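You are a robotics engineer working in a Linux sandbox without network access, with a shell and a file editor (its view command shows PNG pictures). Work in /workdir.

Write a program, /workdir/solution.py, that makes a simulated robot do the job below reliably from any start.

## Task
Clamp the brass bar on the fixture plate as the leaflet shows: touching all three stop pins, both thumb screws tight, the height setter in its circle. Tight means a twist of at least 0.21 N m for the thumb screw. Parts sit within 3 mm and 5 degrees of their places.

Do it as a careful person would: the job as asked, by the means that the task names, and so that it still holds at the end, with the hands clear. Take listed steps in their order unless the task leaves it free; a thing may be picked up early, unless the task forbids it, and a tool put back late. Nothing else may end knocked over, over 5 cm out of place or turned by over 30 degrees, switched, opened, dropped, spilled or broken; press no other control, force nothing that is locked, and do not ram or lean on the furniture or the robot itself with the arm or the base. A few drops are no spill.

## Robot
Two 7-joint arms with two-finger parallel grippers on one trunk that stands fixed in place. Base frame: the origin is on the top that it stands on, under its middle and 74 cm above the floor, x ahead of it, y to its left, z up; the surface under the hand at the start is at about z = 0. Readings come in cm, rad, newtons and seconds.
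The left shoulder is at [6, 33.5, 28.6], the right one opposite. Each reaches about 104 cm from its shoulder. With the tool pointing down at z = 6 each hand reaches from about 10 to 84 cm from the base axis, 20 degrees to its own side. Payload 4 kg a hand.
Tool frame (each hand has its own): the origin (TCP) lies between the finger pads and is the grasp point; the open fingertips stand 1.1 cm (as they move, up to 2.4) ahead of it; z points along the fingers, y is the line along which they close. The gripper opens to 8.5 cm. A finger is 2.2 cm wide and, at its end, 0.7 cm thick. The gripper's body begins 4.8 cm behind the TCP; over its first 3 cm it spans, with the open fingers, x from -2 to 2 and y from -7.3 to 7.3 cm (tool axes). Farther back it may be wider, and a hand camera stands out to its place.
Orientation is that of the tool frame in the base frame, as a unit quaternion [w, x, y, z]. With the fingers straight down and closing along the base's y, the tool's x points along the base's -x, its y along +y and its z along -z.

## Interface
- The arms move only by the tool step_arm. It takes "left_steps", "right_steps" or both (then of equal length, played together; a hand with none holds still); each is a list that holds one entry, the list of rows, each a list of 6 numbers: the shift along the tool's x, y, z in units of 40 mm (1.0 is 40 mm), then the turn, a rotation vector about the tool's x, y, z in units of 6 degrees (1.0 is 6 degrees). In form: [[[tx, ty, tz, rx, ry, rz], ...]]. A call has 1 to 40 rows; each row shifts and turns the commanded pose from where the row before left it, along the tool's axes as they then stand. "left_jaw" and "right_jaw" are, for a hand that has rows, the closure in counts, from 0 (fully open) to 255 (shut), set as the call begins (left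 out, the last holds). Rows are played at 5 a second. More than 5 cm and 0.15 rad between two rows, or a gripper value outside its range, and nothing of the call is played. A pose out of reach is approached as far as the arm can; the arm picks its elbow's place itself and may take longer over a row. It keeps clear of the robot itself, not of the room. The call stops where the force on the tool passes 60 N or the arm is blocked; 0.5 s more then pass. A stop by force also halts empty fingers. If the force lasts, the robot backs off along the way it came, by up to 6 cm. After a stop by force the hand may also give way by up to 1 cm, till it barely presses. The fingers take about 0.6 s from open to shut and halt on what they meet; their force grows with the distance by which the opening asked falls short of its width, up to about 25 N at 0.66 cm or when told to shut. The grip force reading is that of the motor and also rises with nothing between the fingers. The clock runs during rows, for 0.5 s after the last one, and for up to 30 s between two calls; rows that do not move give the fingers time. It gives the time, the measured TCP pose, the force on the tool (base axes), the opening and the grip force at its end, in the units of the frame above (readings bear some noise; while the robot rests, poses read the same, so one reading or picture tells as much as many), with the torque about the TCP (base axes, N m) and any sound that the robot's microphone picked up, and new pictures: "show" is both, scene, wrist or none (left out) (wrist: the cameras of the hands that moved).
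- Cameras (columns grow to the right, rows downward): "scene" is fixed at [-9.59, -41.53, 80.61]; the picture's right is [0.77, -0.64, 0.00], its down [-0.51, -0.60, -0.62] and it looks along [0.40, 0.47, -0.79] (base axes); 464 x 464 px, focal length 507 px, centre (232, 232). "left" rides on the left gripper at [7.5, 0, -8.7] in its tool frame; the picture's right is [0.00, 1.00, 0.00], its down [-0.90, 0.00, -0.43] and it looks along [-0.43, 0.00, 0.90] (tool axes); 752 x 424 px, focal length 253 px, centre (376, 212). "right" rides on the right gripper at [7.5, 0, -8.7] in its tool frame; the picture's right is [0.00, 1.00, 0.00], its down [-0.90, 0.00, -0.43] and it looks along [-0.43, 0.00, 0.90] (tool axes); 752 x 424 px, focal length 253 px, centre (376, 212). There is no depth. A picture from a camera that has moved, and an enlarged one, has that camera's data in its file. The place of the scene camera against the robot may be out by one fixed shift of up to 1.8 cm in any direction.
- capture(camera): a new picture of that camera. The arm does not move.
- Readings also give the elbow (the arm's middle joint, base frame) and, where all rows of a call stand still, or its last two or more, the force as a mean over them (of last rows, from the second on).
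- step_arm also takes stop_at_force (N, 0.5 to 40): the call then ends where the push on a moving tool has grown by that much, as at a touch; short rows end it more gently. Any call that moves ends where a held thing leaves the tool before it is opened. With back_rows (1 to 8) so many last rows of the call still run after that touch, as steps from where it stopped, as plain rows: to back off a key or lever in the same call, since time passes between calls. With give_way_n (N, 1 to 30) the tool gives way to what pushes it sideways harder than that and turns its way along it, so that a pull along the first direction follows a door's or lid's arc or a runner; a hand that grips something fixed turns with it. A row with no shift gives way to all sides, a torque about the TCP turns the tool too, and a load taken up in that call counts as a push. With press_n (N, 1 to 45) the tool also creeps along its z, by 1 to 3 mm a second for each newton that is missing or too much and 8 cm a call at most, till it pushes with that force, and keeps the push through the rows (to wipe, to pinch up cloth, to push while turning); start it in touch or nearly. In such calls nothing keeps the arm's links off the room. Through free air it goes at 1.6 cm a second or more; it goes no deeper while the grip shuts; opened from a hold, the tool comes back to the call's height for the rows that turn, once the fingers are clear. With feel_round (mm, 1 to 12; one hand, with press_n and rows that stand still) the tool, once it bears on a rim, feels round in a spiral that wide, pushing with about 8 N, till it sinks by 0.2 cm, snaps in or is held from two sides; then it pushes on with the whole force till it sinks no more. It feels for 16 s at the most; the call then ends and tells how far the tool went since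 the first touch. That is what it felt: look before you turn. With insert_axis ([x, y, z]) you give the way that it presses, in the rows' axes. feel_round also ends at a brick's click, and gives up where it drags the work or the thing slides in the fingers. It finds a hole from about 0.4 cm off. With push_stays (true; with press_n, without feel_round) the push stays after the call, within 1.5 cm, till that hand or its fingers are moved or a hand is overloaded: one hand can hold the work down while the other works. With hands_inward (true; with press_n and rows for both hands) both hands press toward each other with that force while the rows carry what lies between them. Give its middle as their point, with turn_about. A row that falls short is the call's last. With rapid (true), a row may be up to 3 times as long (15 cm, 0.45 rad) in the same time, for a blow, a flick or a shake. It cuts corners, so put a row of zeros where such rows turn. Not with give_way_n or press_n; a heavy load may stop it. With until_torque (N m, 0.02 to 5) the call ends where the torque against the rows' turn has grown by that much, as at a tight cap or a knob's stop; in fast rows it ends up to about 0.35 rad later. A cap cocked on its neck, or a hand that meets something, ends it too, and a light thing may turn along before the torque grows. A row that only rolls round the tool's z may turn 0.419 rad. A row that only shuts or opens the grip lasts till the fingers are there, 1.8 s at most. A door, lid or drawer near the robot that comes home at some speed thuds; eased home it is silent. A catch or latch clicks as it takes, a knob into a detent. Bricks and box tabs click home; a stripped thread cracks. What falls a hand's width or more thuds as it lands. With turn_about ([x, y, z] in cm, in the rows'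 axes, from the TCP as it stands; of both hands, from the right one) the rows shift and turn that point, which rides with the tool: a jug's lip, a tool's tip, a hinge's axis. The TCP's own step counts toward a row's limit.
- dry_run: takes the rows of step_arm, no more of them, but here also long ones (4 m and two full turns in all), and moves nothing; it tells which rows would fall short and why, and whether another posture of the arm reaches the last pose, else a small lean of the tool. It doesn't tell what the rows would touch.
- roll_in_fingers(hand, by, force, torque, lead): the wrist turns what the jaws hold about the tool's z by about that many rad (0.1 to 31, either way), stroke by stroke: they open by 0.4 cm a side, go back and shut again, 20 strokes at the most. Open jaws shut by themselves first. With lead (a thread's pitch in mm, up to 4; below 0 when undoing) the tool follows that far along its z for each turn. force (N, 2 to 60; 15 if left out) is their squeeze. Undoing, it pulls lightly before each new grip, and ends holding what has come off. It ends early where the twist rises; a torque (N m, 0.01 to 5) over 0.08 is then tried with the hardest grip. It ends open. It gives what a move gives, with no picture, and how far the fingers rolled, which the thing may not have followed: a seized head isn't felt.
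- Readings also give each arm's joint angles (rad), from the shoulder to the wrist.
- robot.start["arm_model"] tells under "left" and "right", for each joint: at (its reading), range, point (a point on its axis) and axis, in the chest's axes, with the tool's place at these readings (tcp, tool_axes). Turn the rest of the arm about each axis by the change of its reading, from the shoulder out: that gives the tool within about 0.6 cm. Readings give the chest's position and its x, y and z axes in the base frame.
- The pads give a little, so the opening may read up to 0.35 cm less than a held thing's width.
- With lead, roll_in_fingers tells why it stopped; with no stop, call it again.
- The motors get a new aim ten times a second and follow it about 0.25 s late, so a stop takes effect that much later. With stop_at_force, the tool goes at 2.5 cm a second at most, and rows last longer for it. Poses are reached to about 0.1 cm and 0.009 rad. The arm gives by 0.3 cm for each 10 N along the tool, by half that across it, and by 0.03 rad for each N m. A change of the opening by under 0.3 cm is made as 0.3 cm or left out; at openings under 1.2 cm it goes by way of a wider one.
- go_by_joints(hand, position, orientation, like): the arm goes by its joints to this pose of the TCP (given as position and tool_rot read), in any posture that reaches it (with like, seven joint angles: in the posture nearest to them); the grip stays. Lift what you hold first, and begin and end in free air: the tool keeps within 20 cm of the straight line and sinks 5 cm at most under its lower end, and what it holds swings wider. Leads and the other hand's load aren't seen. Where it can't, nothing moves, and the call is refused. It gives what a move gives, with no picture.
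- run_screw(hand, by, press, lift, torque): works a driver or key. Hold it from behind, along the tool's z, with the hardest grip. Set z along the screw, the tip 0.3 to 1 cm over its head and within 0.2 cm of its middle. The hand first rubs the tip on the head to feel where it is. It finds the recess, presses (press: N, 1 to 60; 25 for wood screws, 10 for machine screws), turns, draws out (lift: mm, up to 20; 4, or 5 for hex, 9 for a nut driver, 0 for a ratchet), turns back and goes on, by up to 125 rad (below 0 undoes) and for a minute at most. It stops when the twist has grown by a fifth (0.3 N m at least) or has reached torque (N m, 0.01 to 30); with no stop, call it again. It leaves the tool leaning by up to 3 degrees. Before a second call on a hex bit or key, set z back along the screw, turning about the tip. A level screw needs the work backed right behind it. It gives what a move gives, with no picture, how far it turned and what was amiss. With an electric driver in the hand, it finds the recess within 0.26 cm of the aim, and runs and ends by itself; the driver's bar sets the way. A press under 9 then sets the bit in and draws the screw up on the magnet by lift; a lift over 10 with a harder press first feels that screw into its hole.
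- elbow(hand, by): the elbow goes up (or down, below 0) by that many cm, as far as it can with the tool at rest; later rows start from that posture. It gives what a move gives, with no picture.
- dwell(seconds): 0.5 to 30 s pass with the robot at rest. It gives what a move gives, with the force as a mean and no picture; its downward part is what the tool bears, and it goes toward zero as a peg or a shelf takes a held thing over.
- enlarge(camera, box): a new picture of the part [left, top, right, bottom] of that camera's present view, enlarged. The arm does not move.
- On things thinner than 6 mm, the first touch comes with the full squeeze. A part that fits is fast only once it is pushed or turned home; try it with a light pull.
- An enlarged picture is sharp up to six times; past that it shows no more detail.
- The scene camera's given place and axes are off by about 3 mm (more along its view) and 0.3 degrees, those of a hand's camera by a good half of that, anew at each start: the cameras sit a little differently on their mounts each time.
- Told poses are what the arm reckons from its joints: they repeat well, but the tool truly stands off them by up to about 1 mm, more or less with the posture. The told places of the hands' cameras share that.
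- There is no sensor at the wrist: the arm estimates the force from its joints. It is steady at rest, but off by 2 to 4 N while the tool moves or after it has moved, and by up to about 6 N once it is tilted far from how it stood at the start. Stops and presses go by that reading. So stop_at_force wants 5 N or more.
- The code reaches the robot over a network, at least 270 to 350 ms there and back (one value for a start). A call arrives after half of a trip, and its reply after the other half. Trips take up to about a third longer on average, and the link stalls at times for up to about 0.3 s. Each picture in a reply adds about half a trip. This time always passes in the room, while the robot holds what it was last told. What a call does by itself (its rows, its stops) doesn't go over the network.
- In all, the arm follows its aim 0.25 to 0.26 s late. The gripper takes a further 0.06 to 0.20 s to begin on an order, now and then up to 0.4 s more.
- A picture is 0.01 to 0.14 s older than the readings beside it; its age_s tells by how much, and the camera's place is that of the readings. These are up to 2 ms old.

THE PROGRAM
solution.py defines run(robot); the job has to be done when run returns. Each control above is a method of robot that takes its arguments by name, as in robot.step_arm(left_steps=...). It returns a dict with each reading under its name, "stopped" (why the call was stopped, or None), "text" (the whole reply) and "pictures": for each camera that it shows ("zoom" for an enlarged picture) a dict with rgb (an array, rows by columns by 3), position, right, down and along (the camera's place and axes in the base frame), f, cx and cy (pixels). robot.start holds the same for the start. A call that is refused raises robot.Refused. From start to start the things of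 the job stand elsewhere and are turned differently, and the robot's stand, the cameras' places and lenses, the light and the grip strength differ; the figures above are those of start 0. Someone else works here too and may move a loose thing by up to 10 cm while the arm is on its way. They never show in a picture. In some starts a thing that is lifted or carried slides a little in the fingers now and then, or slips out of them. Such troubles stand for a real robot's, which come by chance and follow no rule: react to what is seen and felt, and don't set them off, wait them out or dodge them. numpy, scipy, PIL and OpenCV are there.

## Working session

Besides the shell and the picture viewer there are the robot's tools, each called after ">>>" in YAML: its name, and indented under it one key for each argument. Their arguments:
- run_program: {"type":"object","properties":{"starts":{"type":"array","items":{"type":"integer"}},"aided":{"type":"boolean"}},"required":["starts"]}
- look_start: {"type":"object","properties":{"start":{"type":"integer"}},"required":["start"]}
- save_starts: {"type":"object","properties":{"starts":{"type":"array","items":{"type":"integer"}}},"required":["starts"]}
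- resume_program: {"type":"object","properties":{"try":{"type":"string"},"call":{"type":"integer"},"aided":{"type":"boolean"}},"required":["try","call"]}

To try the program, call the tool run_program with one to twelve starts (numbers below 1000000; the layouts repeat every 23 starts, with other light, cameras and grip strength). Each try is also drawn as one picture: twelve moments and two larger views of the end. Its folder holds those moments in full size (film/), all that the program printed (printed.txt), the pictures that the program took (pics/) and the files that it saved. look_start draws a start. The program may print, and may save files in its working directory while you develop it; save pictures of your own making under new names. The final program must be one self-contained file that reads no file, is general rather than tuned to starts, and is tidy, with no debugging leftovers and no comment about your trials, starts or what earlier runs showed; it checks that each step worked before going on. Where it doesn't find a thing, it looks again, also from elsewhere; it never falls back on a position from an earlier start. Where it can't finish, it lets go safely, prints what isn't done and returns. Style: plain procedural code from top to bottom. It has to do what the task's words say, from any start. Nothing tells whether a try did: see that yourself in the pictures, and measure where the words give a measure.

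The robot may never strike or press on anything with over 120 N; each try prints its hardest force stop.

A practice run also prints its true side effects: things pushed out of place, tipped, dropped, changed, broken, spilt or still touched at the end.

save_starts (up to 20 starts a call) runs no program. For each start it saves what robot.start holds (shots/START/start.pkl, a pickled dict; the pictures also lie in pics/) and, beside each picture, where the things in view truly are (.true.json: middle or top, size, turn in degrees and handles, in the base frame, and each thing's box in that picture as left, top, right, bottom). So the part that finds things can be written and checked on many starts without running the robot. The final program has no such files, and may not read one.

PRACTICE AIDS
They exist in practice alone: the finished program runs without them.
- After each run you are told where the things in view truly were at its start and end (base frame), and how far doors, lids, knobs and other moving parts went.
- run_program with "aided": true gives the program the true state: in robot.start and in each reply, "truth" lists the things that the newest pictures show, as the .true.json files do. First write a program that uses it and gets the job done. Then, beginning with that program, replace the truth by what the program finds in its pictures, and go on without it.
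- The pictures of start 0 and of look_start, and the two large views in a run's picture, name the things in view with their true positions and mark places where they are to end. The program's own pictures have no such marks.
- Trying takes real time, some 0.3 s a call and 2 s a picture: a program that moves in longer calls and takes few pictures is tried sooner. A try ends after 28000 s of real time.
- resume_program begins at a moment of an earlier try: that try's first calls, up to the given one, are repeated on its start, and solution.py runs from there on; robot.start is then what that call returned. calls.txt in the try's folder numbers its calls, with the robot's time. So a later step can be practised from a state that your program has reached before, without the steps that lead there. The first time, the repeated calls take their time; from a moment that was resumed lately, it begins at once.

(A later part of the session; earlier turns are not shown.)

```bash
cd /workdir; cat src/55_parts.py src/60_plan.py
```

```text
def coloured_section(kind):
    return next(section for section in ROUND[kind] if section[3] == COLOUR[kind])


def coloured_middle(kind, pose):
    return carried(pose, np.mean(coloured_section(kind)[1:3]) * UP) if kind in ROUND else pose[:3, 3]


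def look_alikes(kind, pose):
    """The solids near a part, itself aside, that have much the same colour."""
    solids = tall_solids() + (S['fixed']['plate'] if kind == 'screw' else [])
    for part in S['parts']:
        alike = part['kind'] == kind or {part['kind'], kind} == {'post', 'bar'}
        if alike and part is not S['held'] and np.linalg.norm(part['pose'][:3, 3] - pose[:3, 3]) > 1.0:
            solids += part_solids(part['kind'], part['pose'])
    return nearby(solids, pose[:3, 3])


def overlap(kind, pose, views, screens):
    """From 0 to 1, how well a part's coloured surface and that colour in the pictures coincide.

    Where a thing of the same colour lies behind the part, a match says little.
    """
    solids, middle = part_solids(kind, pose), coloured_middle(kind, pose)
    which = ROUND[kind].index(coloured_section(kind)) if kind in ROUND else 0
    span = np.linalg.norm(solids[which][1][1:] if kind in ROUND else solids[which][1]) + 0.6
    square = span * map_grid((-1, -1), (1.01, 1.01), 0.08).reshape(-1, 2)
    screens, others = nearby(screens, middle), look_alikes(kind, pose)
    rings = np.array([(x, y, r) for x, y, r, colour in RINGS if colour == RING_OF.get(kind)]).reshape(-1, 3)
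    both, either = 0.0, 1e-6
    for view in views:
        eye = camera(view)[:3, 3]
        sight = unit(middle - eye)
        aside = unit(np.cross(sight, camera(view)[:3, 1]))
        rays = unit(middle + square @ np.array([aside, np.cross(sight, aside)]) - eye)
        depths = np.array([ray_depths([solid], eye, rays) for solid in solids])
        covered = np.isfinite(depths[which]) & (depths.argmin(0) == which)
        depth = np.minimum(depths.min(0), np.linalg.norm(middle - eye))
        spots = pixels(view, eye + 10 * rays)
        on_plate = carried(np.linalg.inv(S['plate']), eye + rays * (PLATE_TOP - eye[2]) / rays[:, 2:])
        to_rings = np.linalg.norm(on_plate[:, None, :2] - rings[:, :2], axis=2) - rings[:, 2]
        blur = 2.0 * np.linalg.norm(middle - eye) / view['f']
        shown = (in_picture(view, spots) & (ray_depths(screens + view['screens'], eye, rays) > depth - 0.1)
                 & (np.abs(to_rings + 0.18) > 0.2 + blur).all(1))
        telling = shown & np.isinf(ray_depths(others, eye, rays))
        vague = shown & covered & ~telling
        alike = likeness(COLOUR[kind], shades(view, spots[None]))[0]
        both += np.minimum(alike, covered)[telling].sum() + 0.12 * alike[vague].sum()
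        either += max(np.maximum(alike, covered)[telling].sum() + 0.25 * vague.sum(), 0.25 * covered.sum())
    return both / either


def resting_pose(kind, spot, floor, tilt, yaw):
    """A part at rest on a floor, tipped toward yaw, with its coloured section over a spot."""
    if kind in FLAT:
        return frame([*spot[:2], floor + FLAT[kind][2]], turn(yaw * UP))
    axes = turn(yaw * UP) @ turn([0, tilt, 0])
    height = max(r * np.sin(tilt) - z * np.cos(tilt) for r, *ends, _ in ROUND[kind] for z in ends)
    middle = np.array(spot[:2]) - np.mean(coloured_section(kind)[1:3]) * axes[:2, 2]
    return frame([*middle, floor + height], axes)


def floors_at(kind, spot, solids):
    """The heights at which a part may stand near a spot: on the bench, on a thing or in a hole."""
    floors = {0.0}
    for pose, half, is_round in solids:
        top = round(pose[2, 3] + half[2], 1)
        gap = distance_to([(pose, half, is_round)], np.array([[*spot[:2], pose[2, 3]]]))[0]
        if not is_round and top < 5 and half[1] < 20 and gap < 1.0:
            floors.add(top)
            if top > 1.9 and kind in SINKS:
                floors.add(top - SINKS[kind])
            if gap < -0.7:
                floors.discard(0.0)
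    return sorted(floors)


def settle(kind, pose, views, screens, reaches):
    """Fit a part that rests on its floor; gives its pose and a score from 0 to 1."""
    upright = kind in ROUND and abs(pose[2, 2]) > 0.9
    pose, agreement = fit(kind, pose, views, (1, 1, 1e-3, 1e-4, 1e-4, 1e-4 if upright else 0.4), reaches,
                          screens, pivot=coloured_middle(kind, pose))
    odds = 0.8 if kind != 'button' and pose[2, 2] < -0.9 else 1.0
    return pose, odds * agreement * (1.0 if kind == 'strap' else overlap(kind, pose, views, screens))


def identify(kind, spot, views, screens, yaw=0.0):
    """Try each way that a part can rest near a spot; gives the best pose and its score."""
    views = nearest_views(views, np.array(spot), 4)
    if not views:
        return None, 0.0
    if kind in FLAT:
        ways = [(0, yaw), (0, yaw + PI)] if kind == 'strap' else [(0, yaw)]
    else:
        yaws = np.arange(0, PI if kind == 'pin' else 2 * PI, PI / 10 if kind == 'screw' else PI / 6)
        ways = [(tilt, yaw) for tilt in np.radians(TILTS[kind]) for yaw in (yaws if np.sin(tilt) > 0.5 else [0])]
    tries = [settle(kind, resting_pose(kind, spot, floor, *way), views[:2], screens, (0.6, 0.35, 0.2))
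             for floor in floors_at(kind, spot, screens) for way in ways]
    tries.sort(key=lambda item: -item[1])
    return max((settle(kind, pose, views, screens, (0.5, 0.4, 0.3, 0.2, 0.15, 0.12)) for pose, _ in tries[:4]),
               key=lambda item: item[1])


def strap_features(shade):
    """Edges by direction, and dark spots the size of a strap's holes."""
    light = shade.mean(2)
    dx, dy = np.gradient(cv2.GaussianBlur(light, (0, 0), 0.6))
    soft = 1 / (dx * dx + dy * dy + 0.05 ** 2)
    dark = ramp(cv2.GaussianBlur(light, (0, 0), 3) - cv2.GaussianBlur(light, (0, 0), 0.8), 0, 0.4)
    return np.dstack([dx * dx * soft, dx * dy * soft, dy * dy * soft, dark])


def flat_candidates(kind, views, grid):
    """Places and yaws at which the pictures suggest a bar or a strap."""
    top = 2 * FLAT[kind][2]
    if kind == 'bar':
        layer = overhead(views, grid, top, lambda shade: likeness('yellow', shade))[0][..., 0]
        pose = find_block(kind, layer, grid, top)[0]
        return [(pose[:3, 3], heading(pose[:3, 0]))]
    xx, xy, yy, dark = np.moveaxis(overhead(views, grid, top, strap_features)[0], 2, 0)

    def layers(yaw):
        c, s = np.cos(yaw), np.sin(yaw)
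        along = c * c * xx + 2 * c * s * xy + s * s * yy
        return [xx + yy - 2 * along, 2 * along - xx - yy, dark]

    template = rim_points(FLAT[kind], 0, 0, 1) + [(x, 0, 2) for x in STRAP_HOLES] * 7
    score, yaw = match(layers, template, np.radians(np.arange(-180, 180, 5)))
    fixtures = [solid for name in ('plate', 'tray', 'rack') for solid in S['fixed'].get(name, [])]
    score[distance_to(fixtures + tall_solids(), np.dstack([grid, 0 * score + top])) < 0.8] = 0
    return [(np.array([*grid[cell], top]), yaw[cell]) for cell in peaks(score, 2.0, 0.25, 5)]


def dark_patches(shade):
    """Where a map is dark and grey, shadows and things wider than a knob aside."""
    light = shade[..., 1]
    around = cv2.morphologyEx(light, cv2.MORPH_CLOSE, cv2.getStructuringElement(cv2.MORPH_ELLIPSE, (21, 21)))
    return ramp(around - light, 0.3, 0.8) * likeness('steel', shade)


def round_candidates(kind, views, grid):
    """The places at which the pictures agree on a part's colour."""
    heights = {'screw': (1.5, 3.7), 'setter': (0.3, 2.0)}.get(kind, (0.8, 1.8, 3.4))
    radius = coloured_section(kind)[0]
    off = np.linalg.norm(map_grid((-2, -2), (2.01, 2.01), CELL), axis=2)
    kernel = np.exp(-((off - radius) / 0.35) ** 2 if kind == 'setter' else -(off / radius / 0.7) ** 2)
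    feature = dark_patches if kind == 'screw' else lambda shade: likeness(COLOUR[kind], shade)
    blobs = np.stack([cv2.filter2D(overhead(views, grid, height, feature)[0][..., 0], -1, kernel / kernel.sum())
                      for height in heights])
    rings = holes_for(kind) if kind in SINKS else []
    for ring in rings:
        blobs[:, np.linalg.norm(grid - ring[:2], axis=2) < 1.7] = 0
    for blob, height in zip(blobs, heights):
        blob[distance_to(bench_solids(), np.dstack([grid, 0 * blob + height]), 1.0) < 0.3] = 0
    if kind == 'screw':
        footprint = [box(S['plate'], (*FLAT['plate'][:2], 50))]
        blobs[1, distance_to(footprint + S['fixed'].get('tray', []), np.dstack([grid, 0 * blobs[0] + 1])) > -1.0] = 0
        blobs[0, distance_to(footprint, np.dstack([grid, 0 * blobs[0]])) < 1.0] = 0
    spots = [np.array([*grid[cell], heights[blobs[:, cell[0], cell[1]].argmax()]])
             for cell in peaks(blobs.max(0), 2 * radius, 0.04, missing(kind) + 3)]
    spots += [ring + 0.5 * UP for ring in rings if (ring[:2] > grid[0, 0]).all() and (ring[:2] < grid[-1, -1]).all()]
    return [(spot, 0.0) for spot in spots]


def strongest_colour(kind, pose, view):
    """The spot within a few cm of a round part at which one picture shows most of its colour."""
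    middle = coloured_middle(kind, pose)
    grid = map_grid(middle[:2] - 2.5, middle[:2] + 2.6, CELL)
    layer = overhead([view], grid, middle[2], lambda shade: likeness(COLOUR[kind], shade))[0][..., 0]
    layer = ndimage.gaussian_filter(layer, 0.7 * coloured_section(kind)[0] / CELL, mode='constant')
    return np.array([*grid[np.unravel_index(layer.argmax(), layer.shape)], middle[2]])


def holes_for(kind):
    return [carried(S['plate'], [x, y, PLATE_TOP / 2]) for x, y, _, colour in RINGS if colour == RING_OF[kind]]


def missing(kind):
    return WANTED[kind] - sum(part['kind'] == kind for part in S['parts'])


def doubts(kind, pose):
    """How often a close look has failed to show such a part at this place."""
    return sum(item == kind and np.linalg.norm(place - pose[:3, 3]) < 1.5 for item, place in S['doubted'])


def find_parts(views, low, high, strictness=1.0):
    """Add the missing parts that the pictures show in this stretch of the bench."""
    grid = map_grid(np.maximum(low, S['bench'][0]), np.minimum(high, S['bench'][1]), CELL)
    for kind in ('bar', 'strap', 'setter', 'post', 'button', 'pin', 'screw'):
        if missing(kind) == 0 or grid.size == 0:
            continue
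        screens = bench_solids()
        places = (round_candidates if kind in ROUND else flat_candidates)(kind, views, grid)
        tries = [identify(kind, spot, views, screens, yaw) for spot, yaw in places]
        note('tries', kind, [(pose, round(score, 2)) for pose, score in tries if score > 0.05])
        for pose, score in sorted(tries, key=lambda item: -item[1]):
            if (missing(kind) and score > 0 and score > strictness * SURE[kind] * (1 + 0.5 * doubts(kind, pose))
                    and distance_to(bench_solids(), pose[None, :3, 3])[0] > 0.1):
                S['parts'].append({'kind': kind, 'pose': pose, 'home': None})


def overview(shift=0.0):
    """Pictures of the whole bench from both hands."""
    views = []
    for hand, side in SIDE.items():
        set_jaw(hand, 0)
        for x, y, yaw, tilt in STATIONS:
            if go_to(hand, frame([x + shift, y * side, 30], hand_axes(np.radians(yaw * side), np.radians(tilt)))):
                views.append(wide_view(hand))
    return views


def survey():
    """Find the room, the plate and the parts; tells whether the plate was found."""
    views = []
    for shift in (0, 3):
        views += overview(shift)
        for hand in SIDE:
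            balance_white(hand, views)
        measure_room(views)
        if find_fixtures(views):
            find_parts(views, *S['bench'])
            return True
    return False


def viewpoints(place, count):
    """Bring a hand over a place on the bench from several sides in turn, and name it each time."""
    axes = [hand_axes(yaw, tilt) for yaw in np.arange(0, 2 * PI, PI / 6) for tilt in (0, 0.3, -0.3, 0.6)]
    tools = np.array([frame([*place[:2], 1] - 19 * item[:, 2], item) for item in axes])
    used = np.zeros(len(tools))
    for _ in range(count + 2):
        merit = np.array([merits(hand, tools, 0 * UP, opening(hand), bench_solids(), 0) - used
                          - 0.1 * np.abs(posture(hand, tools)[0] - joints(hand)).max(1)
                          - 0.02 * np.linalg.norm(tool_pose(hand)[:3, 3] - place) for hand in SIDE])
        which, i = np.unravel_index(merit.argmax(), merit.shape)
        if count == 0 or not np.isfinite(merit[which, i]):
            break
        used += 3 * np.abs(tools[:, :3, 1] @ tools[i, :3, 1]) ** 2
        if go_to(list(SIDE)[which], tools[i]):
            count -= 1
            yield list(SIDE)[which]


def look_round(place):
    """Look again at the loose parts round a place, and for the missing ones."""
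    note('look round', place)
    views = [wide_view(hand) for hand in viewpoints(place, 2)]
    for part in list(S['parts']):
        spot = coloured_middle(part['kind'], part['pose'])
        if part['home'] is None and np.linalg.norm(spot - place) < 14 and nearest_views(views, spot, 1):
            score = settle(part['kind'], part['pose'], views, bench_solids([part]), (0.3, 0.2, 0.15))[1]
            if score < 0.6 * SURE[part['kind']]:
                forget(part)
    if views:
        find_parts(views, place[:2] - 18, place[:2] + 18)


def forget(part):
    note('forget', part['kind'], part['pose'])
    S['parts'] = [item for item in S['parts'] if item is not part]


# ---------------------------------------------------------------- choosing grasps

def top_of(solid):
    return solid[0][2, 3] + np.abs(solid[0][2, :3]) @ solid[1]


def floor_under(pose, solids):
    """The height of what a part at this pose rests on."""
    column = pose[:3, 3] - np.outer(np.arange(0, 5, 0.5), UP)
    return max([0.0] + [top_of(solid) for solid in solids
                        if top_of(solid) < pose[2, 3] + 0.2 and distance_to([solid], column).min() < 0])


def is_upright(pose):
    return pose[2, 2] > 0.9


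def variants(kind, pose):
    """The poses, all with a level y axis, that a part's symmetry makes the same as this one."""
    if kind == 'strap':
        return [pose]
    step = PI / 12 if kind in ROUND and abs(pose[2, 2]) > 0.9 else PI
    poses = [pose @ frame(0, turn(angle * UP)) for angle in np.arange(0, 2 * PI, step)]
    return poses + [item @ frame(0, turn([0, PI, 0])) for item in poses if kind == 'pin' and step == PI]


def pinches(kind, pose, floor, cramped):
    """Where fingers can close on a part: its pose, their lowest point, their line, the width, a cost."""
    found = []
    for variant in variants(kind, pose):
        across, on_end = variant[:3, 1], kind in ROUND and abs(pose[2, 2]) > 0.9
        places = [(carried(variant, [along, 0, 0]) if kind in FLAT else coloured_middle(kind, variant),
                   across, WIDTH[kind], 0.25 * rank) for rank, along in enumerate(HOLD_AT[kind])]
        if cramped and kind == 'screw' and not on_end:
            places.append((carried(variant, -0.3 * UP), across, 0.8, 0.3))
        elif cramped and kind in ROUND and not on_end:
            places.append((variant[:3, 3].copy(), variant[:3, 2], 2 * ROUND[kind][-1][2] + 0.3, 0.3))
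        for low, line_of, width, cost in places:
            if on_end and is_upright(pose):
                low = carried(variant, HOLD_AT[kind][0] * UP)
            else:
                low[2] = max(floor + 0.25, low[2] - 1.2)
            for skew in (0, 0.3, -0.3) if cramped and not on_end else (0,):
                for side in (1, -1) if kind == 'strap' or line_of is not across else (1,):
                    found.append((variant, low, heading(side * line_of) + skew,
                                  width + 1.5 * abs(skew), cost + 2 * abs(skew)))
    return found


def grasps(kind, pose, floor, cramped):
    """Ways to take a part. In a cramped place these include skewed, off-centre and rolled ones."""
    found = []
    for variant, low, line_of, width, cost in pinches(kind, pose, floor, cramped):
        rolls = (0, 0.15, -0.15) if cramped and 2 < width < 4 else (0,)
        for tilt, shift, roll in itertools.product(np.radians([0, 15, 30, 40, 50, 60, -15, -30, -40]),
                                                   (0, 0.7, -0.7) if cramped else (0,), rolls):
            ahead, lean = hand_axes(line_of + PI / 2)[:, 0], np.sin(tilt)
            axes = turn(roll * ahead) @ hand_axes(line_of + PI / 2, tilt)
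            tip = (low + shift * ahead + 1.1 * lean * axes[:, 0]
                   + (1.1 * abs(lean) * (1 - abs(lean)) + abs(roll) * (width / 2 + 1)) * UP)
            tool = frame(tip - tip_ahead(width) * axes[:, 2], axes)
            found.append({'pick': tool, 'grip': np.linalg.inv(tool) @ variant, 'width': width,
                          'open': width + (0.7 if cramped else PLAY), 'cramped': cramped,
                          'away': -HOVER * axes[:, 2] if cramped else HOVER * UP,
                          'merit': -cost - 0.7 * abs(shift) - 3 * abs(roll)})
    return found


def resting_arm(hand):
    return arm_solids(hand, posture_at(hand, rest_pose(hand)))


def avoid(hand, pose):
    """Keep later plans away from a tool pose that did not serve."""
    note('avoided', hand, pose)
    S['avoided'].append((hand, pose))


def merits(hand, tools, aways, width, solids, floor):
    """How good each tool pose is to come down to; minus infinity where that cannot be done."""
    solids = [solid for solid in solids if top_of(solid) > floor + 0.05] + resting_arm(other(hand))
    lowest, possible = posture(hand, tools)
    for change in [tools - pose for name, pose in S['avoided'] if name == hand]:
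        possible &= (np.linalg.norm(change[:, :3, 3], axis=1) > 2.5) | (np.abs(change[:, :3, :3]).max((1, 2)) > 0.2)
    gaps = np.where(possible & (tools[:, 2, 2] < -0.46), 1.4, -np.inf)
    for share in (0, 0.3, 0.6, 1):
        alive = np.flatnonzero(gaps > 0.15)
        if len(alive) == 0:
            break
        q, possible = posture(hand, shifted(tools, share * aways)[alive])
        possible &= np.abs(q - lowest[alive]).max(1) < 0.7
        gap = clearance(hand, q, width, solids, floor=floor) - 0.4 * share ** 2
        gaps[alive] = np.where(possible, np.minimum(gaps[alive], gap), -np.inf)
    strain = ramp(np.minimum(lowest - JOINT_LOW, JOINT_HIGH - lowest), 0.2, 0).sum(1)
    return np.where(gaps > 0.15, 3 * np.sqrt(np.abs(gaps)) + 2 * tools[:, 2, 2] ** 2 - 0.5 * strain, -np.inf)


def pick_options(kind, pose, solids, cramped=False):
    """For each hand and each way to hold a part, the best way to pick it up."""
    floor = floor_under(pose, solids)
    ways, options = grasps(kind, pose, floor, cramped), []
    for hand, width in itertools.product(SIDE, {way['open'] for way in ways}):
        group = [way for way in ways if way['open'] == width]
        tools, aways = (np.array([way[key] for way in group]) for key in ('pick', 'away'))
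        change = shifted(tools, aways) - tool_pose(hand)
        travel = np.linalg.norm(change[:, :3, 3], axis=1) / 3 + 2 * np.linalg.norm(change[:, :3, :3], axis=(1, 2))
        merit = merits(hand, tools, aways, width, solids, floor) - 0.5 * np.minimum(travel, 1) - 0.02 * travel
        options += [dict(way, hand=hand, merit=way['merit'] + gain)
                    for way, gain in zip(group, merit) if np.isfinite(gain)]
    best = {}
    for option in sorted(options, key=lambda item: -item['merit']):
        best.setdefault((option['hand'], *np.round(option['grip'][:3, 2:].ravel(), 2)), option)
    return list(best.values())[:12 if cramped else None]


def transfer(kind, picks, target, solids, final):
    """The best of the picks from which the part can be put down at a target, or None."""
    poses = np.array(variants(kind, target))
    moves = []
    for hand in SIDE:
        usable = [pick for pick in picks if pick['hand'] == hand and (not final or suits(kind, pick['grip']))]
        if not usable:
            continue
        tools = np.concatenate([poses @ np.linalg.inv(pick['grip']) for pick in usable])
        if kind in ROUND and abs(target[2, 2]) < 0.9:
            tips = tools[:, 2, 3] + tip_ahead(WIDTH[kind]) * tools[:, 2, 2] - 1.1 * np.abs(tools[:, 2, 0])
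            tools[:, 2, 3] += np.clip(0.22 - tips, 0, 0.5)
        starts = np.repeat(posture(hand, np.array([pick['pick'] for pick in usable]))[0], len(poses), 0)
        merit = (merits(hand, tools, HOVER * UP, usable[0]['open'], solids, floor_under(target, solids))
                 + np.repeat([pick['merit'] for pick in usable], len(poses))
                 + 2 * final * tools[:, 2, 2] ** 2 - 0.05 * np.abs(posture(hand, tools)[0] - starts).max(1))
        i = merit.argmax()
        if np.isfinite(merit[i]):
            moves.append(dict(usable[i // len(poses)], place=tools[i], target=poses[i % len(poses)],
                              merit=merit[i], final=final))
    return max(moves, key=lambda move: move['merit'], default=None)


def suits(kind, grip):
    """Whether a part so held can be fitted: straight below the hand, a screw also toward the camera."""
    return grip[2, 2] < -0.99 or (kind == 'screw' and grip[2, 2] < -0.6 and grip[0, 2] < 0)


def free_spots(kind, solids):
    """A few open places on the bench that both hands reach."""
    grid = map_grid((12, -40), (56, 40), CELL * 4)
    points = np.dstack([grid, np.full(grid.shape[:2], 0.5)])
    room = distance_to(solids, points, 10.0)
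    score = room - 0.04 * np.linalg.norm(grid - S['plate'][:2, 3], axis=2)
    for hand in SIDE:
        reach = np.linalg.norm(grid - shoulder(hand)[:2], axis=2)
        score -= 3 * ramp(reach, 31, 25) + 3 * ramp(reach, 62, 68)
    score[room < (7.0 if kind in ('bar', 'strap', 'screw') else 4.0)] = -np.inf
    return [grid[cell] for cell in peaks(score, 7 * CELL, -20, 7)]


def resting_poses(kind, spot, tilt):
    lying = kind in FLAT or np.sin(tilt) > 0.5
    return [resting_pose(kind, spot, 0, tilt, yaw) for yaw in np.arange(8 if lying else 1) * PI / 4]


def leads_on(kind, pose, goal, solids):
    """Whether a part at this pose can be fitted, or else be turned a quarter nearer to upright."""
    picks = pick_options(kind, pose, solids)
    if is_upright(pose) or (kind == 'screw' and pose[2, 2] > -0.9):
        return bool(transfer(kind, picks, goal, solids, True))
    return any(transfer(kind, picks, target, solids, False)
               for target in resting_poses(kind, pose[:2, 3], PI / 2 * (pose[2, 2] < -0.9)))


def staging(kind, picks, tilt, goal, solids):
    """A move that leaves a part at this tilt on an open place from where it can go on, or None."""
    for spot in free_spots(kind, solids) if picks else []:
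        moves = [transfer(kind, picks, target, solids, False) for target in resting_poses(kind, spot, tilt)]
        for move in sorted(filter(None, moves), key=lambda item: -item['merit']):
            if goal is None or leads_on(kind, move['target'], goal, solids):
                return move
    return None


def best_move(part, goal, solids):
    """The next move of a part: to its goal, else to an open place from where the goal is nearer.

    With no goal, it is only moved out of the way.
    """
    kind = part['kind']
    picks = pick_options(kind, part['pose'], solids)
    move = transfer(kind, picks, goal, solids, True) if picks and goal is not None else None
    present = np.arccos(np.clip(part['pose'][2, 2], -1, 1))
    for tilt in [angle for angle in np.radians(TILTS.get(kind, (0,))) if angle in (0, PI / 2)] + [present]:
        move = move or staging(kind, picks, tilt, goal, solids)
    return move or staging(kind, pick_options(kind, part['pose'], solids, True), present, goal, solids)


def hover_of(move):
    return shifted(move['pick'], move['away'])


def plan(part, goal, ignored=()):
    """The best move of a part for which the arm finds its way there and on, or None."""
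    solids = bench_solids([part, *ignored])
    for _ in range(8):
        move = best_move(part, goal, solids)
        if move is None:
            break
        hand = move['hand']
        room, load = solids + resting_arm(other(hand)), load_spheres(part['kind'], move['grip'])
        rest, pick, place = (posture_at(hand, pose) for pose in
                             (rest_pose(hand), hover_of(move), shifted(move['place'], HOVER * UP)))
        if not route(hand, pick, rest, move['open'], room, load):
            avoid(hand, move['pick'])
        elif not route(hand, pick, place, move['width'], room, load):
            avoid(hand, move['place'])
        else:
            return move
    return None


def next_move(kind, goal):
    """The part to move next for a step, and how: one of this kind, else one that is in the way."""
    loose = [part for part in S['parts'] if part['home'] is None]
    blocked = [part for part in loose if floor_under(part['pose'], S['fixed']['plate']) > 0]
    options = [(part, plan(part, goal if part['kind'] == kind else None)) for part in blocked]
    if not any(move for _, move in options):
        options = [(part, plan(part, goal)) for part in loose if part['kind'] == kind and not is_buried(part)]
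    options = [(part, move) for part, move in options if move]
    if options:
        return max(options, key=lambda item: item[1]['merit'] + 10 * item[1]['final'] - 10 * item[1]['cramped']
                   - 4 * max(item[0].get('moves', 0) - 2, 0))
    for part in [part for part in loose if part['kind'] == kind]:
        apart = [np.linalg.norm(item['pose'][:3, 3] - part['pose'][:3, 3]) for item in loose]
        near = [loose[i] for i in np.argsort(apart)[1:] if apart[i] < 22]
        for count in range(1, len(near) + 1):
            if plan(part, goal, near[:count]):
                for blocker in near[count - 1::-1]:
                    move = plan(blocker, None)
                    if move:
                        return blocker, move
                break
    return None, None


def is_buried(part):
    """Whether another part rests on this one."""
    solids = part_solids(part['kind'], part['pose'])
    return any(floor_under(item['pose'], solids) > 0 for item in S['parts'] if item is not part)


def goals():
    """The leaflet's steps up to the thumb screws: each part's kind and its pose on the plate."""
    steps = []
    for kind in SINKS:
        height = ROUND[kind][-1][2] - SINKS[kind]
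        steps += [(kind, frame(hole + height * UP)) for hole in holes_for(kind)]
    steps.append(('bar', S['plate'] @ frame([0, 0, 2.6], turn(PI / 2 * UP))))
    steps += [('strap', S['plate'] @ frame([0, 7.9 * s, 3.8], turn(s * PI / 2 * UP))) for s in (-1, 1)]
    steps += [('screw', S['plate'] @ frame([0, 7.6 * s, 4.0])) for s in (-1, 1)]
    return steps + [('setter', S['plate'] @ frame([0, 0, 4.2]))]
```

```bash
cd /workdir; cat src/70_handle.py src/80_clamp.py src/90_run.py
```

```text
# ---------------------------------------------------------------- handling parts

def ends_of(kind, pose):
    return carried(pose, np.outer((-1, 1), [FLAT[kind][0], 0, 0] if kind in FLAT else ROUND[kind][-1][2] * UP))


def inspect(hand, part):
    """Look closely at a loose part and set its pose right; tells whether it is still there."""
    kind, screens = part['kind'], bench_solids([part])
    view = close_view(hand, ends_of(kind, part['pose']), WIDTH[kind] / 2 + 2.5)
    kept, kept_score = settle(kind, part['pose'], [view], screens, (0.6, 0.45, 0.3, 0.2, 0.12, 0.1))
    tries = [(kept, 1.12 * kept_score)]
    tries.append(identify(kind, coloured_middle(kind, kept), [view], screens, heading(kept[:3, 0])))
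    if kind in ROUND and tries[-1][1] < 1.5 * SURE[kind]:
        tries.append(identify(kind, strongest_colour(kind, part['pose'], view), [view], screens))
    pose, score = max(tries, key=lambda item: item[1])
    note('inspect', kind, part['pose'], [(item, round(value, 2)) for item, value in tries])
    if score < SURE[kind] / (1 + 0.5 * min(doubts(kind, part['pose']), 2)):
        return False
    part['pose'] = pose
    return True


def adjusted(part, move):
    """A move carried over to where its part is now seen, if that is near and still clear; else None."""
    was, solids = move['pick'] @ move['grip'], bench_solids([part])
    pose = min(variants(part['kind'], part['pose']), key=lambda item: angle_between(item, was))
    pick = pose @ np.linalg.inv(move['grip'])
    merit = merits(move['hand'], pick[None], move['away'], move['open'], solids, floor_under(pose, solids))
    near = angle_between(pose, was) < 0.2 and np.linalg.norm((pose - was)[:3, 3]) < 1.5
    return dict(move, pick=pick) if near and np.isfinite(merit[0]) else None


def approach(part, move, goal):
    """Bring a hand over a part, as it truly lies; gives the move as then planned, or None."""
    for _ in range(4):
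        hand = move['hand']
        if not go_to(hand, hover_of(move)):
            break
        set_jaw(hand, move['open'])
        if not inspect(hand, part):
            S['doubted'].append((part['kind'], part['pose'][:3, 3]))
            seek(part, part['pose'][:3, 3])
            break
        ready = adjusted(part, move)
        move = ready or plan(part, goal)
        if ready or move is None:
            return move
    avoid(move['hand'], move['pick'])
    return None


def still_holds(hand):
    return abs(opening(hand) - S['gripped']) < 0.35


def let_go(hand, width, away):
    """Open the fingers and draw back."""
    set_jaw(hand, width)
    S['held'] = None
    slide(hand, shifted(tool_pose(hand), away), 1.2)


def close_on(move):
    """Come down from over a part and grip it; tells whether the fingers found its width."""
    hand = move['hand']
    reached = slide(hand, hover_of(move)) and slide(hand, move['pick'], 0.4, stop_at_force=10)
    if reached:
        set_jaw(hand, 0)
    note('grip', reached, opening(hand), tool_pose(hand)[:3, 3] - move['pick'][:3, 3])
    if reached and abs(opening(hand) - move['width']) < 0.5:
        return True
    let_go(hand, move['open'], hover_of(move)[:3, 3] - tool_pose(hand)[:3, 3])
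    avoid(hand, move['pick'])
    return False


def take(part, move):
    """Grip a part and lift it; tells whether the hand then holds it."""
    hand = move['hand']
    if not close_on(move):
        return False
    S.update(held=part, gripped=opening(hand), grip=np.linalg.inv(tool_pose(hand)) @ move['pick'] @ move['grip'])
    if not move['cramped']:
        S['grip'][1, 3] = 0
    slide(hand, shifted(tool_pose(hand), move['away']), 1.0)
    return still_holds(hand)


def lower(hand, pose, force=8):
    """Come down to a pose, the last of the way slowly; gives by how much the tool stays above it."""
    near = shifted(pose, UP)
    if tool_pose(hand)[2, 3] < near[2, 3] + 0.3 or slide(hand, near, 0.5, stop_at_force=10):
        slide(hand, shifted(pose, -0.1 * UP), 0.15, stop_at_force=force)
    note('lower', round(tool_pose(hand)[2, 3] - pose[2, 3], 2), S['now'][hand + '_contact_force'], opening(hand))
    return tool_pose(hand)[2, 3] - pose[2, 3]


def set_down(part, move):
    """Leave the held part on an open place, and look for it there if it did not come down as meant."""
    hand = move['hand']
    as_meant = lower(hand, move['place']) < 0.5 and still_holds(hand)
    part['pose'] = move['target']
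    let_go(hand, move['open'] + 0.6, HOVER * UP)
    if not as_meant:
        seek(part, part['pose'][:3, 3])


def sighted_shift(views, anchor=None):
    """By how much pictures show the plate, or a fitted part, off its known place."""
    kind, pose = ('plate', S['plate']) if anchor is None else (anchor['kind'], anchor['pose'])
    screens = [solid for solid in bench_solids([anchor]) if top_of(solid) > PLATE_TOP + 0.1]
    if S['held']:
        screens += part_solids(S['held']['kind'], views[0]['tool'] @ S['grip'])
    seen, agreement = fit(kind, pose, views, (0.15, 0.15, 1e-3, 1e-4, 1e-4, 1e-3), (0.3, 0.2, 0.12, 0.08), screens)
    note('shift', kind, (seen - pose)[:3, 3], round(agreement, 2))
    return (seen - pose)[:3, 3] * (agreement > 0.15)


def aim(hand, target, anchor):
    """Look at the held part over its target; gives the tool pose that puts it there."""
    kind, tool = S['held']['kind'], tool_pose(hand)
    held = tool @ S['grip']
    view = close_view(hand, [*ends_of(kind, held), *ends_of(kind, target)], WIDTH[kind] / 2 + 2.2)
    pivot = carried(tool, (tip_ahead(opening(hand)) - 0.5) * UP)
    doubt = (0.3, 0.1, 0.015, 0.01, 0.06, 0.01)
    seen, agreement = fit(kind, held, [view], doubt, (0.4, 0.3, 0.2, 0.12, 0.08), axes=tool[:3, :3], pivot=pivot)
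    note('aim', kind, ((seen - held)[:3, 3] @ tool[:3, :3]), np.degrees(Rotation.from_matrix(seen[:3, :3] @ held[:3, :3].T).as_rotvec() @ tool[:3, :3]), round(agreement, 2))
    if agreement > 0.2:
        held, S['grip'] = seen, np.linalg.inv(tool) @ seen
    target = shifted(target, sighted_shift([view], anchor))
    if kind in ROUND:
        target[:3, :3] = turn(np.cross(held[:3, 2], UP)) @ held[:3, :3]
    return target @ np.linalg.inv(S['grip'])


def feel_for_hole(hand):
    """Press the held part down and feel round for its hole."""
    command('step_arm', **{hand + '_steps': [[[0.0] * 6] * 3]}, press_n=8, feel_round=3,
            insert_axis=[*map(float, -tool_pose(hand)[2, :3])])
    note('feel', S['now']['stopped'])


def insert(hand, target, depth, anchor):
    """Bring the held part down on its target, which it enters by this depth; tells whether it did."""
    pose, allowed = aim(hand, target, anchor), max(depth - 0.35, 0.45)
    for _ in range(3):
        above = shifted(pose, (depth + 0.7) * UP)
        if not slide(hand, above, 0.5, stop_at_force=10) and tool_pose(hand)[2, 3] > above[2, 3]:
            slide(hand, shifted(tool_pose(hand), 0.7 * UP))
        if not still_holds(hand):
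            return False
        pose = aim(hand, target, anchor)
        slide(hand, shifted(pose, (tool_pose(hand) - pose)[2, 3] * UP))
        short = lower(hand, pose, 6)
        if short > allowed and depth > 0 and still_holds(hand):
            feel_for_hole(hand)
            short = tool_pose(hand)[2, 3] - pose[2, 3]
        if short < allowed:
            return still_holds(hand)
    return False


def sighted_pose(hand, part, target):
    """The pose at which a close look shows a part on or near its target, or None."""
    kind, screens = part['kind'], bench_solids([part])
    view = close_view(hand, ends_of(kind, target), WIDTH[kind] / 2 + 2.5)
    part['pose'] = target
    shift = sighted_shift([view])
    doubt = (0.015, 0.015, 0.5, 1e-4, 1e-4, 1e-4) if kind in RING_OF else (0.4, 0.4, 1e-3, 1e-4, 1e-4, 0.05)
    seen, agreement = fit(kind, shifted(target, shift), [view], doubt, (0.5, 0.35, 0.2, 0.12, 0.08), screens)
    score = agreement * (1.0 if kind == 'strap' else overlap(kind, seen, [view], screens))
    note('seated', kind, (seen - target)[:3, 3] - shift, round(np.degrees(angle_between(seen, target)), 1), round(score, 2))
    return shifted(seen, -shift) if score > SURE[kind] else None


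def is_seated(hand, part, target):
    """Look at a part, from other sides too if need be; tells whether it sits at its target."""
    kind = part['kind']
    for hand in itertools.chain([hand], viewpoints(target[:3, 3], 2)):
        pose = sighted_pose(hand, part, target)
        if pose is None:
            continue
        off = (pose - target)[:3, 3]
        if np.hypot(*off[:2]) < OFF_ALLOWED.get(kind, 0.35) and off[2] < 0.6 and angle_between(pose, target) < 0.07:
            part['pose'] = target if kind in RING_OF else pose
            return True
        if kind not in RING_OF:
            part['pose'] = pose
            return False
    seek(part, target[:3, 3])
    return False


def fitted(kind, near):
    return min((part for part in S['parts'] if part['kind'] == kind and part['home'] is not None),
               key=lambda part: np.linalg.norm((part['pose'] - near)[:3, 3]))


def push_bar(hand):
    """Push the held bar to its end pin, then press it to the two side pins with one open finger."""
    ahead, along = S['plate'][:3, :2].T
    slide(hand, shifted(tool_pose(hand), 0.8 * along), 0.1, stop_at_force=14)
    note('end push', tool_pose(hand)[:3, 3], S['now'][hand + '_contact_force'], opening(hand))
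    set_jaw(hand, WIDTH['bar'] + PLAY)
    S['held'], start = None, tool_pose(hand)
    slide(hand, shifted(start, 1.3 * ahead), 0.1, stop_at_force=12)
    note('push', (tool_pose(hand) - start)[:3, 3], S['now'][hand + '_contact_force'], opening(hand))
    slide(hand, shifted(tool_pose(hand), 0.5 * along), 0.1)
    note('drag', (tool_pose(hand) - start)[:3, 3], S['now'][hand + '_contact_force'], opening(hand))
    slide(hand, shifted(tool_pose(hand), (0.2 - (tool_pose(hand) - start)[:3, 3] @ ahead) * ahead), 0.2)


def move_over(points, aways, width):
    """Bring the better placed hand, fingers down, so that a point of it lies over a place."""
    tools = np.array([frame(points[1] - hand_axes(yaw) @ points[0], hand_axes(yaw))
                      for yaw in np.arange(0, 2 * PI, PI / 12)])
    merit = np.array([merits(hand, tools, aways, width, bench_solids(S['parts']), 0)
                      - 0.1 * np.abs(posture(hand, tools)[0] - joints(hand)).max(1)
                      - 0.02 * np.linalg.norm(tool_pose(hand)[:3, 3] - points[1]) for hand in SIDE])
    for which, i in zip(*np.unravel_index(np.argsort(-merit, axis=None)[:4], merit.shape)):
        if np.isfinite(merit[which, i]) and go_to(list(SIDE)[which], shifted(tools[i], aways)):
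            set_jaw(list(SIDE)[which], width)
            return list(SIDE)[which]
    return None


def touches_pins(bar):
    """Look straight down between the bar and each stop pin; tells whether no gap shows."""
    holes, views = np.array(holes_for('pin')), []
    contacts = holes + 0.6 * unit(bar['pose'][:3, 3] - holes) + 2 * UP
    hand = move_over((CAMERA_IN_TOOL, contacts.mean(0) + 17 * UP), 0 * UP, 5.0)
    if hand is None:
        return False
    for contact in contacts:
        slide(hand, shifted(tool_pose(hand), contact + 17 * UP - carried(tool_pose(hand), CAMERA_IN_TOOL)))
        views.append(close_view(hand, [contact], 3.0))
    shift, gaps = sighted_shift(views), []
    for hole, view in zip(holes, views):
        seen = fit('bar', shifted(bar['pose'], shift), [view], (0.2, 0.2, 1e-3, 1e-4, 1e-4, 0.02),
                   (0.3, 0.2, 0.12, 0.08, 0.06), bench_solids([bar]))[0]
        gaps.append(distance_to(part_solids('bar', seen), (hole + shift + 1.6 * UP)[None])[0] - WIDTH['pin'] / 2)
    note('gaps', np.round(gaps, 3).tolist().__repr__())
    return max(gaps) < GAP_ALLOWED


def push_home(bar):
    """See that the bar touches its pins, and push it again while it does not."""
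    for _ in range(3):
        if touches_pins(bar):
            return
        picks = [pick for pick in pick_options('bar', bar['pose'], bench_solids([bar])) if suits('bar', pick['grip'])]
        if picks and go_to(picks[0]['hand'], hover_of(picks[0])):
            hand = picks[0]['hand']
            set_jaw(hand, picks[0]['open'])
            if close_on(picks[0]):
                push_bar(hand)
                let_go(hand, picks[0]['open'], HOVER * UP)
                bar['pose'] = bar['home']


def install(part, move):
    """Fit the held part at its goal; tells whether it sits there."""
    hand, kind, target = move['hand'], part['kind'], move['target']
    depth = {**SINKS, 'strap': 0.8, 'screw': 3.5}.get(kind, 0.0)
    anchor = fitted('strap', target) if kind == 'screw' else None
    short_of_pins = -0.2 * (S['plate'][:3, 0] + S['plate'][:3, 1]) * (kind == 'bar')
    if not insert(hand, shifted(target, short_of_pins), depth, anchor):
        avoid(hand, move['place'])
        return False
    if kind == 'bar':
        push_bar(hand)
    let_go(hand, move['open'], HOVER * UP)
    return is_seated(hand, part, target)


def seek(part, place):
    """Look for a part that is not where it was."""
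    forget(part)
    look_round(place * [1, 1, 0])


def put_aside(part, move):
    """Leave the held part on an open place, else where it came from, else right below the hand."""
    hand, kind = move['hand'], part['kind']
    slide(hand, shifted(tool_pose(hand), max(move['place'][2, 3] + HOVER - tool_pose(hand)[2, 3], 0) * UP), 1.0)
    hold = dict(move, pick=tool_pose(hand), grip=S['grip'])
    aside = staging(kind, [hold], np.arccos(np.clip(part['pose'][2, 2], -1, 1)), None, bench_solids())
    for way in filter(None, (aside, dict(move, place=move['pick'], target=part['pose']))):
        if opening(hand) > EMPTY and go_to(hand, shifted(way['place'], HOVER * UP)):
            set_down(part, way)
            return
    if opening(hand) > EMPTY:
        lay_down(hand)


def lay_down(hand):
    """Lower whatever the hand holds till it touches, and let go."""
    slide(hand, shifted(tool_pose(hand), -tool_pose(hand)[2, 3] * UP), 0.5, stop_at_force=8)
    set_jaw(hand, min(opening(hand) + PLAY, FULLY_OPEN))
    slide(hand, shifted(tool_pose(hand), HOVER * UP), 1.2)


def carry_out(part, move):
    """Make one move with a part; tells whether the part then sits at its goal."""
    hand, part['moves'] = move['hand'], part.get('moves', 0) + 1
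    note('move', part['kind'], hand, move['pick'], move['place'], move['final'], move['cramped'])
    if take(part, move) and go_to(hand, shifted(move['place'], HOVER * UP)) and still_holds(hand):
        if not move['final']:
            set_down(part, move)
        elif install(part, move):
            return True
    if S['held'] is not None and opening(hand) > EMPTY:
        put_aside(part, move)
    if S['held'] is not None:
        S['held'] = None
        seek(part, tool_pose(hand)[:3, 3])
    return False


def fit_part(kind, goal):
    """Do one step of the leaflet; tells whether a part of this kind then sits at its goal."""
    note('step', kind)
    S['avoided'], surveys = [], 0
    for _ in range(24):
        part, move = next_move(kind, goal)
        if move is None:
            if surveys == 3:
                break
            S['avoided'], surveys = [], surveys + 1
            look_again(kind, surveys)
            continue
        move = approach(part, move, goal if part['kind'] == kind else None)
        if move is not None and carry_out(part, move):
            part['home'] = goal
            return True
    return False


def look_again(kind, count):
    """Seek afresh the loose parts of a kind, then all over the bench those that are missing."""
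    note('look again', kind, count)
    for part in [part for part in S['parts'] if part['kind'] == kind and part['home'] is None]:
        seek(part, part['pose'][:3, 3])
    if missing(kind):
        find_parts(overview(2.0 * count), *S['bench'], strictness=1.25 - 0.25 * count)


def fit_all(steps):
    """Do steps in their order, and again those whose part a last look does not show in its place."""
    for _ in range(3):
        for kind, goal in steps:
            if not any(part['home'] is goal for part in S['parts']) and not fit_part(kind, goal):
                return False
        hand = move_over((CAMERA_IN_TOOL, S['plate'][:3, 3] + 24 * UP), 0 * UP, 5.0)
        parts = [part for part in S['parts'] if any(part['home'] is goal for _, goal in steps)]
        for part in parts if hand and len(parts) > 1 else []:
            if not is_seated(hand, part, part['home']):
                part['home'] = None
        if all(part['home'] is not None for part in parts):
            return True
    return False


# ---------------------------------------------------------------- the thumb screws

def twist(hand, screw, angle, torque, force=15):
    """Turn the knob between the fingers; tells whether its twist rose to the torque."""
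    if not command('roll_in_fingers', hand=hand, by=angle, force=force, torque=torque, lead=np.sign(angle) * PITCH):
        return False
    screw['turned'] = screw.get('turned', 0) + np.sign(angle) * abs(S['now'].get('fingers rolled', 0))
    note('twist', angle, torque, S['now'].get('fingers rolled'), tool_pose(hand))
    return 'twist' in (S['now']['stopped'] or '')


def run_down(hand, screw):
    """Turn a screw till it bears on its strap; a stop long before that is tried again."""
    stops = 0
    for _ in range(6):
        stops += twist(hand, screw, 13, SNUG)
        if stops == 3 or (stops and screw.get('turned', 0) > 0.7 * THREAD_RUN / PITCH * 20 * PI):
            return True
    return False


def tighten(hand, screw):
    """Give a screw a hard last stroke, then test that it holds the torque."""
    for _ in range(4):
        twist(hand, screw, 0.6, 2 * TIGHT, 60)
        if twist(hand, screw, 0.4, TIGHT):
            return True
    return False


def loosen(hand, screw):
    return not twist(hand, screw, -3, 3 * TIGHT, 60)


def work_knob(screw, action):
    """Bring the fingers round a screw's knob, do the action and draw back; tells whether it worked."""
    knob = screw['pose'][:3, 3] + 1.7 * UP
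    hand = move_over((tip_ahead(WIDTH['screw']) * UP, knob), HOVER * UP, WIDTH['screw'] + 1.2)
    if hand is None:
        return False
    shift = sighted_shift([close_view(hand, [knob], 4.0)], fitted('strap', screw['pose']))
    worked = slide(hand, shifted(tool_pose(hand), shift - HOVER * UP), 0.4, stop_at_force=10) and action(hand, screw)
    slide(hand, shifted(tool_pose(hand), HOVER * UP), 1.2)
    if worked:
        screw['pose'] = shifted(screw['home'], -THREAD_RUN * UP)
    return worked


def clamp(bar):
    """Tighten both screws evenly with the bar against its pins; gives what is not done."""
    screws = [part for part in S['parts'] if part['kind'] == 'screw']
    S['avoided'], touching = [], True
    for _ in range(3):
        for screw in screws if not touching else []:
            work_knob(screw, loosen)
        push_home(bar)
        snug = [work_knob(screw, run_down) for screw in screws]
        tight = [seated and work_knob(screw, tighten) for screw, seated in zip(screws, snug)]
        touching = touches_pins(bar)
        if touching and all(tight):
            break
    return ['a thumb screw is not tight'] * (not all(tight)) + ['the bar does not touch all three pins'] * (not touching)


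# ---------------------------------------------------------------- the job

def do_job():
    """Work through the leaflet; gives what is not done."""
    if not survey():
        return ['everything, since the fixture plate was not found']
    steps, undone = goals(), []
    for kinds in (SINKS, ['bar'], ['strap'], ['screw'], ['setter']):
        if not fit_all([step for step in steps if step[0] in kinds]):
            return undone + ['no part is fitted at the place of a ' + kind for kind, goal in steps
                             if not any(part['home'] is goal for part in S['parts'])]
        if 'bar' in kinds:
            push_home(fitted('bar', S['plate']))
        if 'screw' in kinds:
            undone += clamp(fitted('bar', S['plate']))
    return undone


def run(robot):
    S.update(robot=robot, now=robot.start, parts=[], held=None, doubted=[], avoided=[], white={},
             mount={hand: nominal_mount() for hand in SIDE}, bench=(np.array([0, -48.0]), np.array([62, 50.0])),
             fixed={'unseen': [box(frame([70, 0, 0]), (25, 45, 24)), box(frame([72, 0, 100]), (10, 200, 100)),
                               box(frame([0, -62, 100]), (200, 10, 100))]})
    undone = do_job()
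    for hand in SIDE:
        swing_to(hand, rest_pose(hand))
    print('Not done: ' + '; '.join(undone) + '.' if undone else 'Done.')
```

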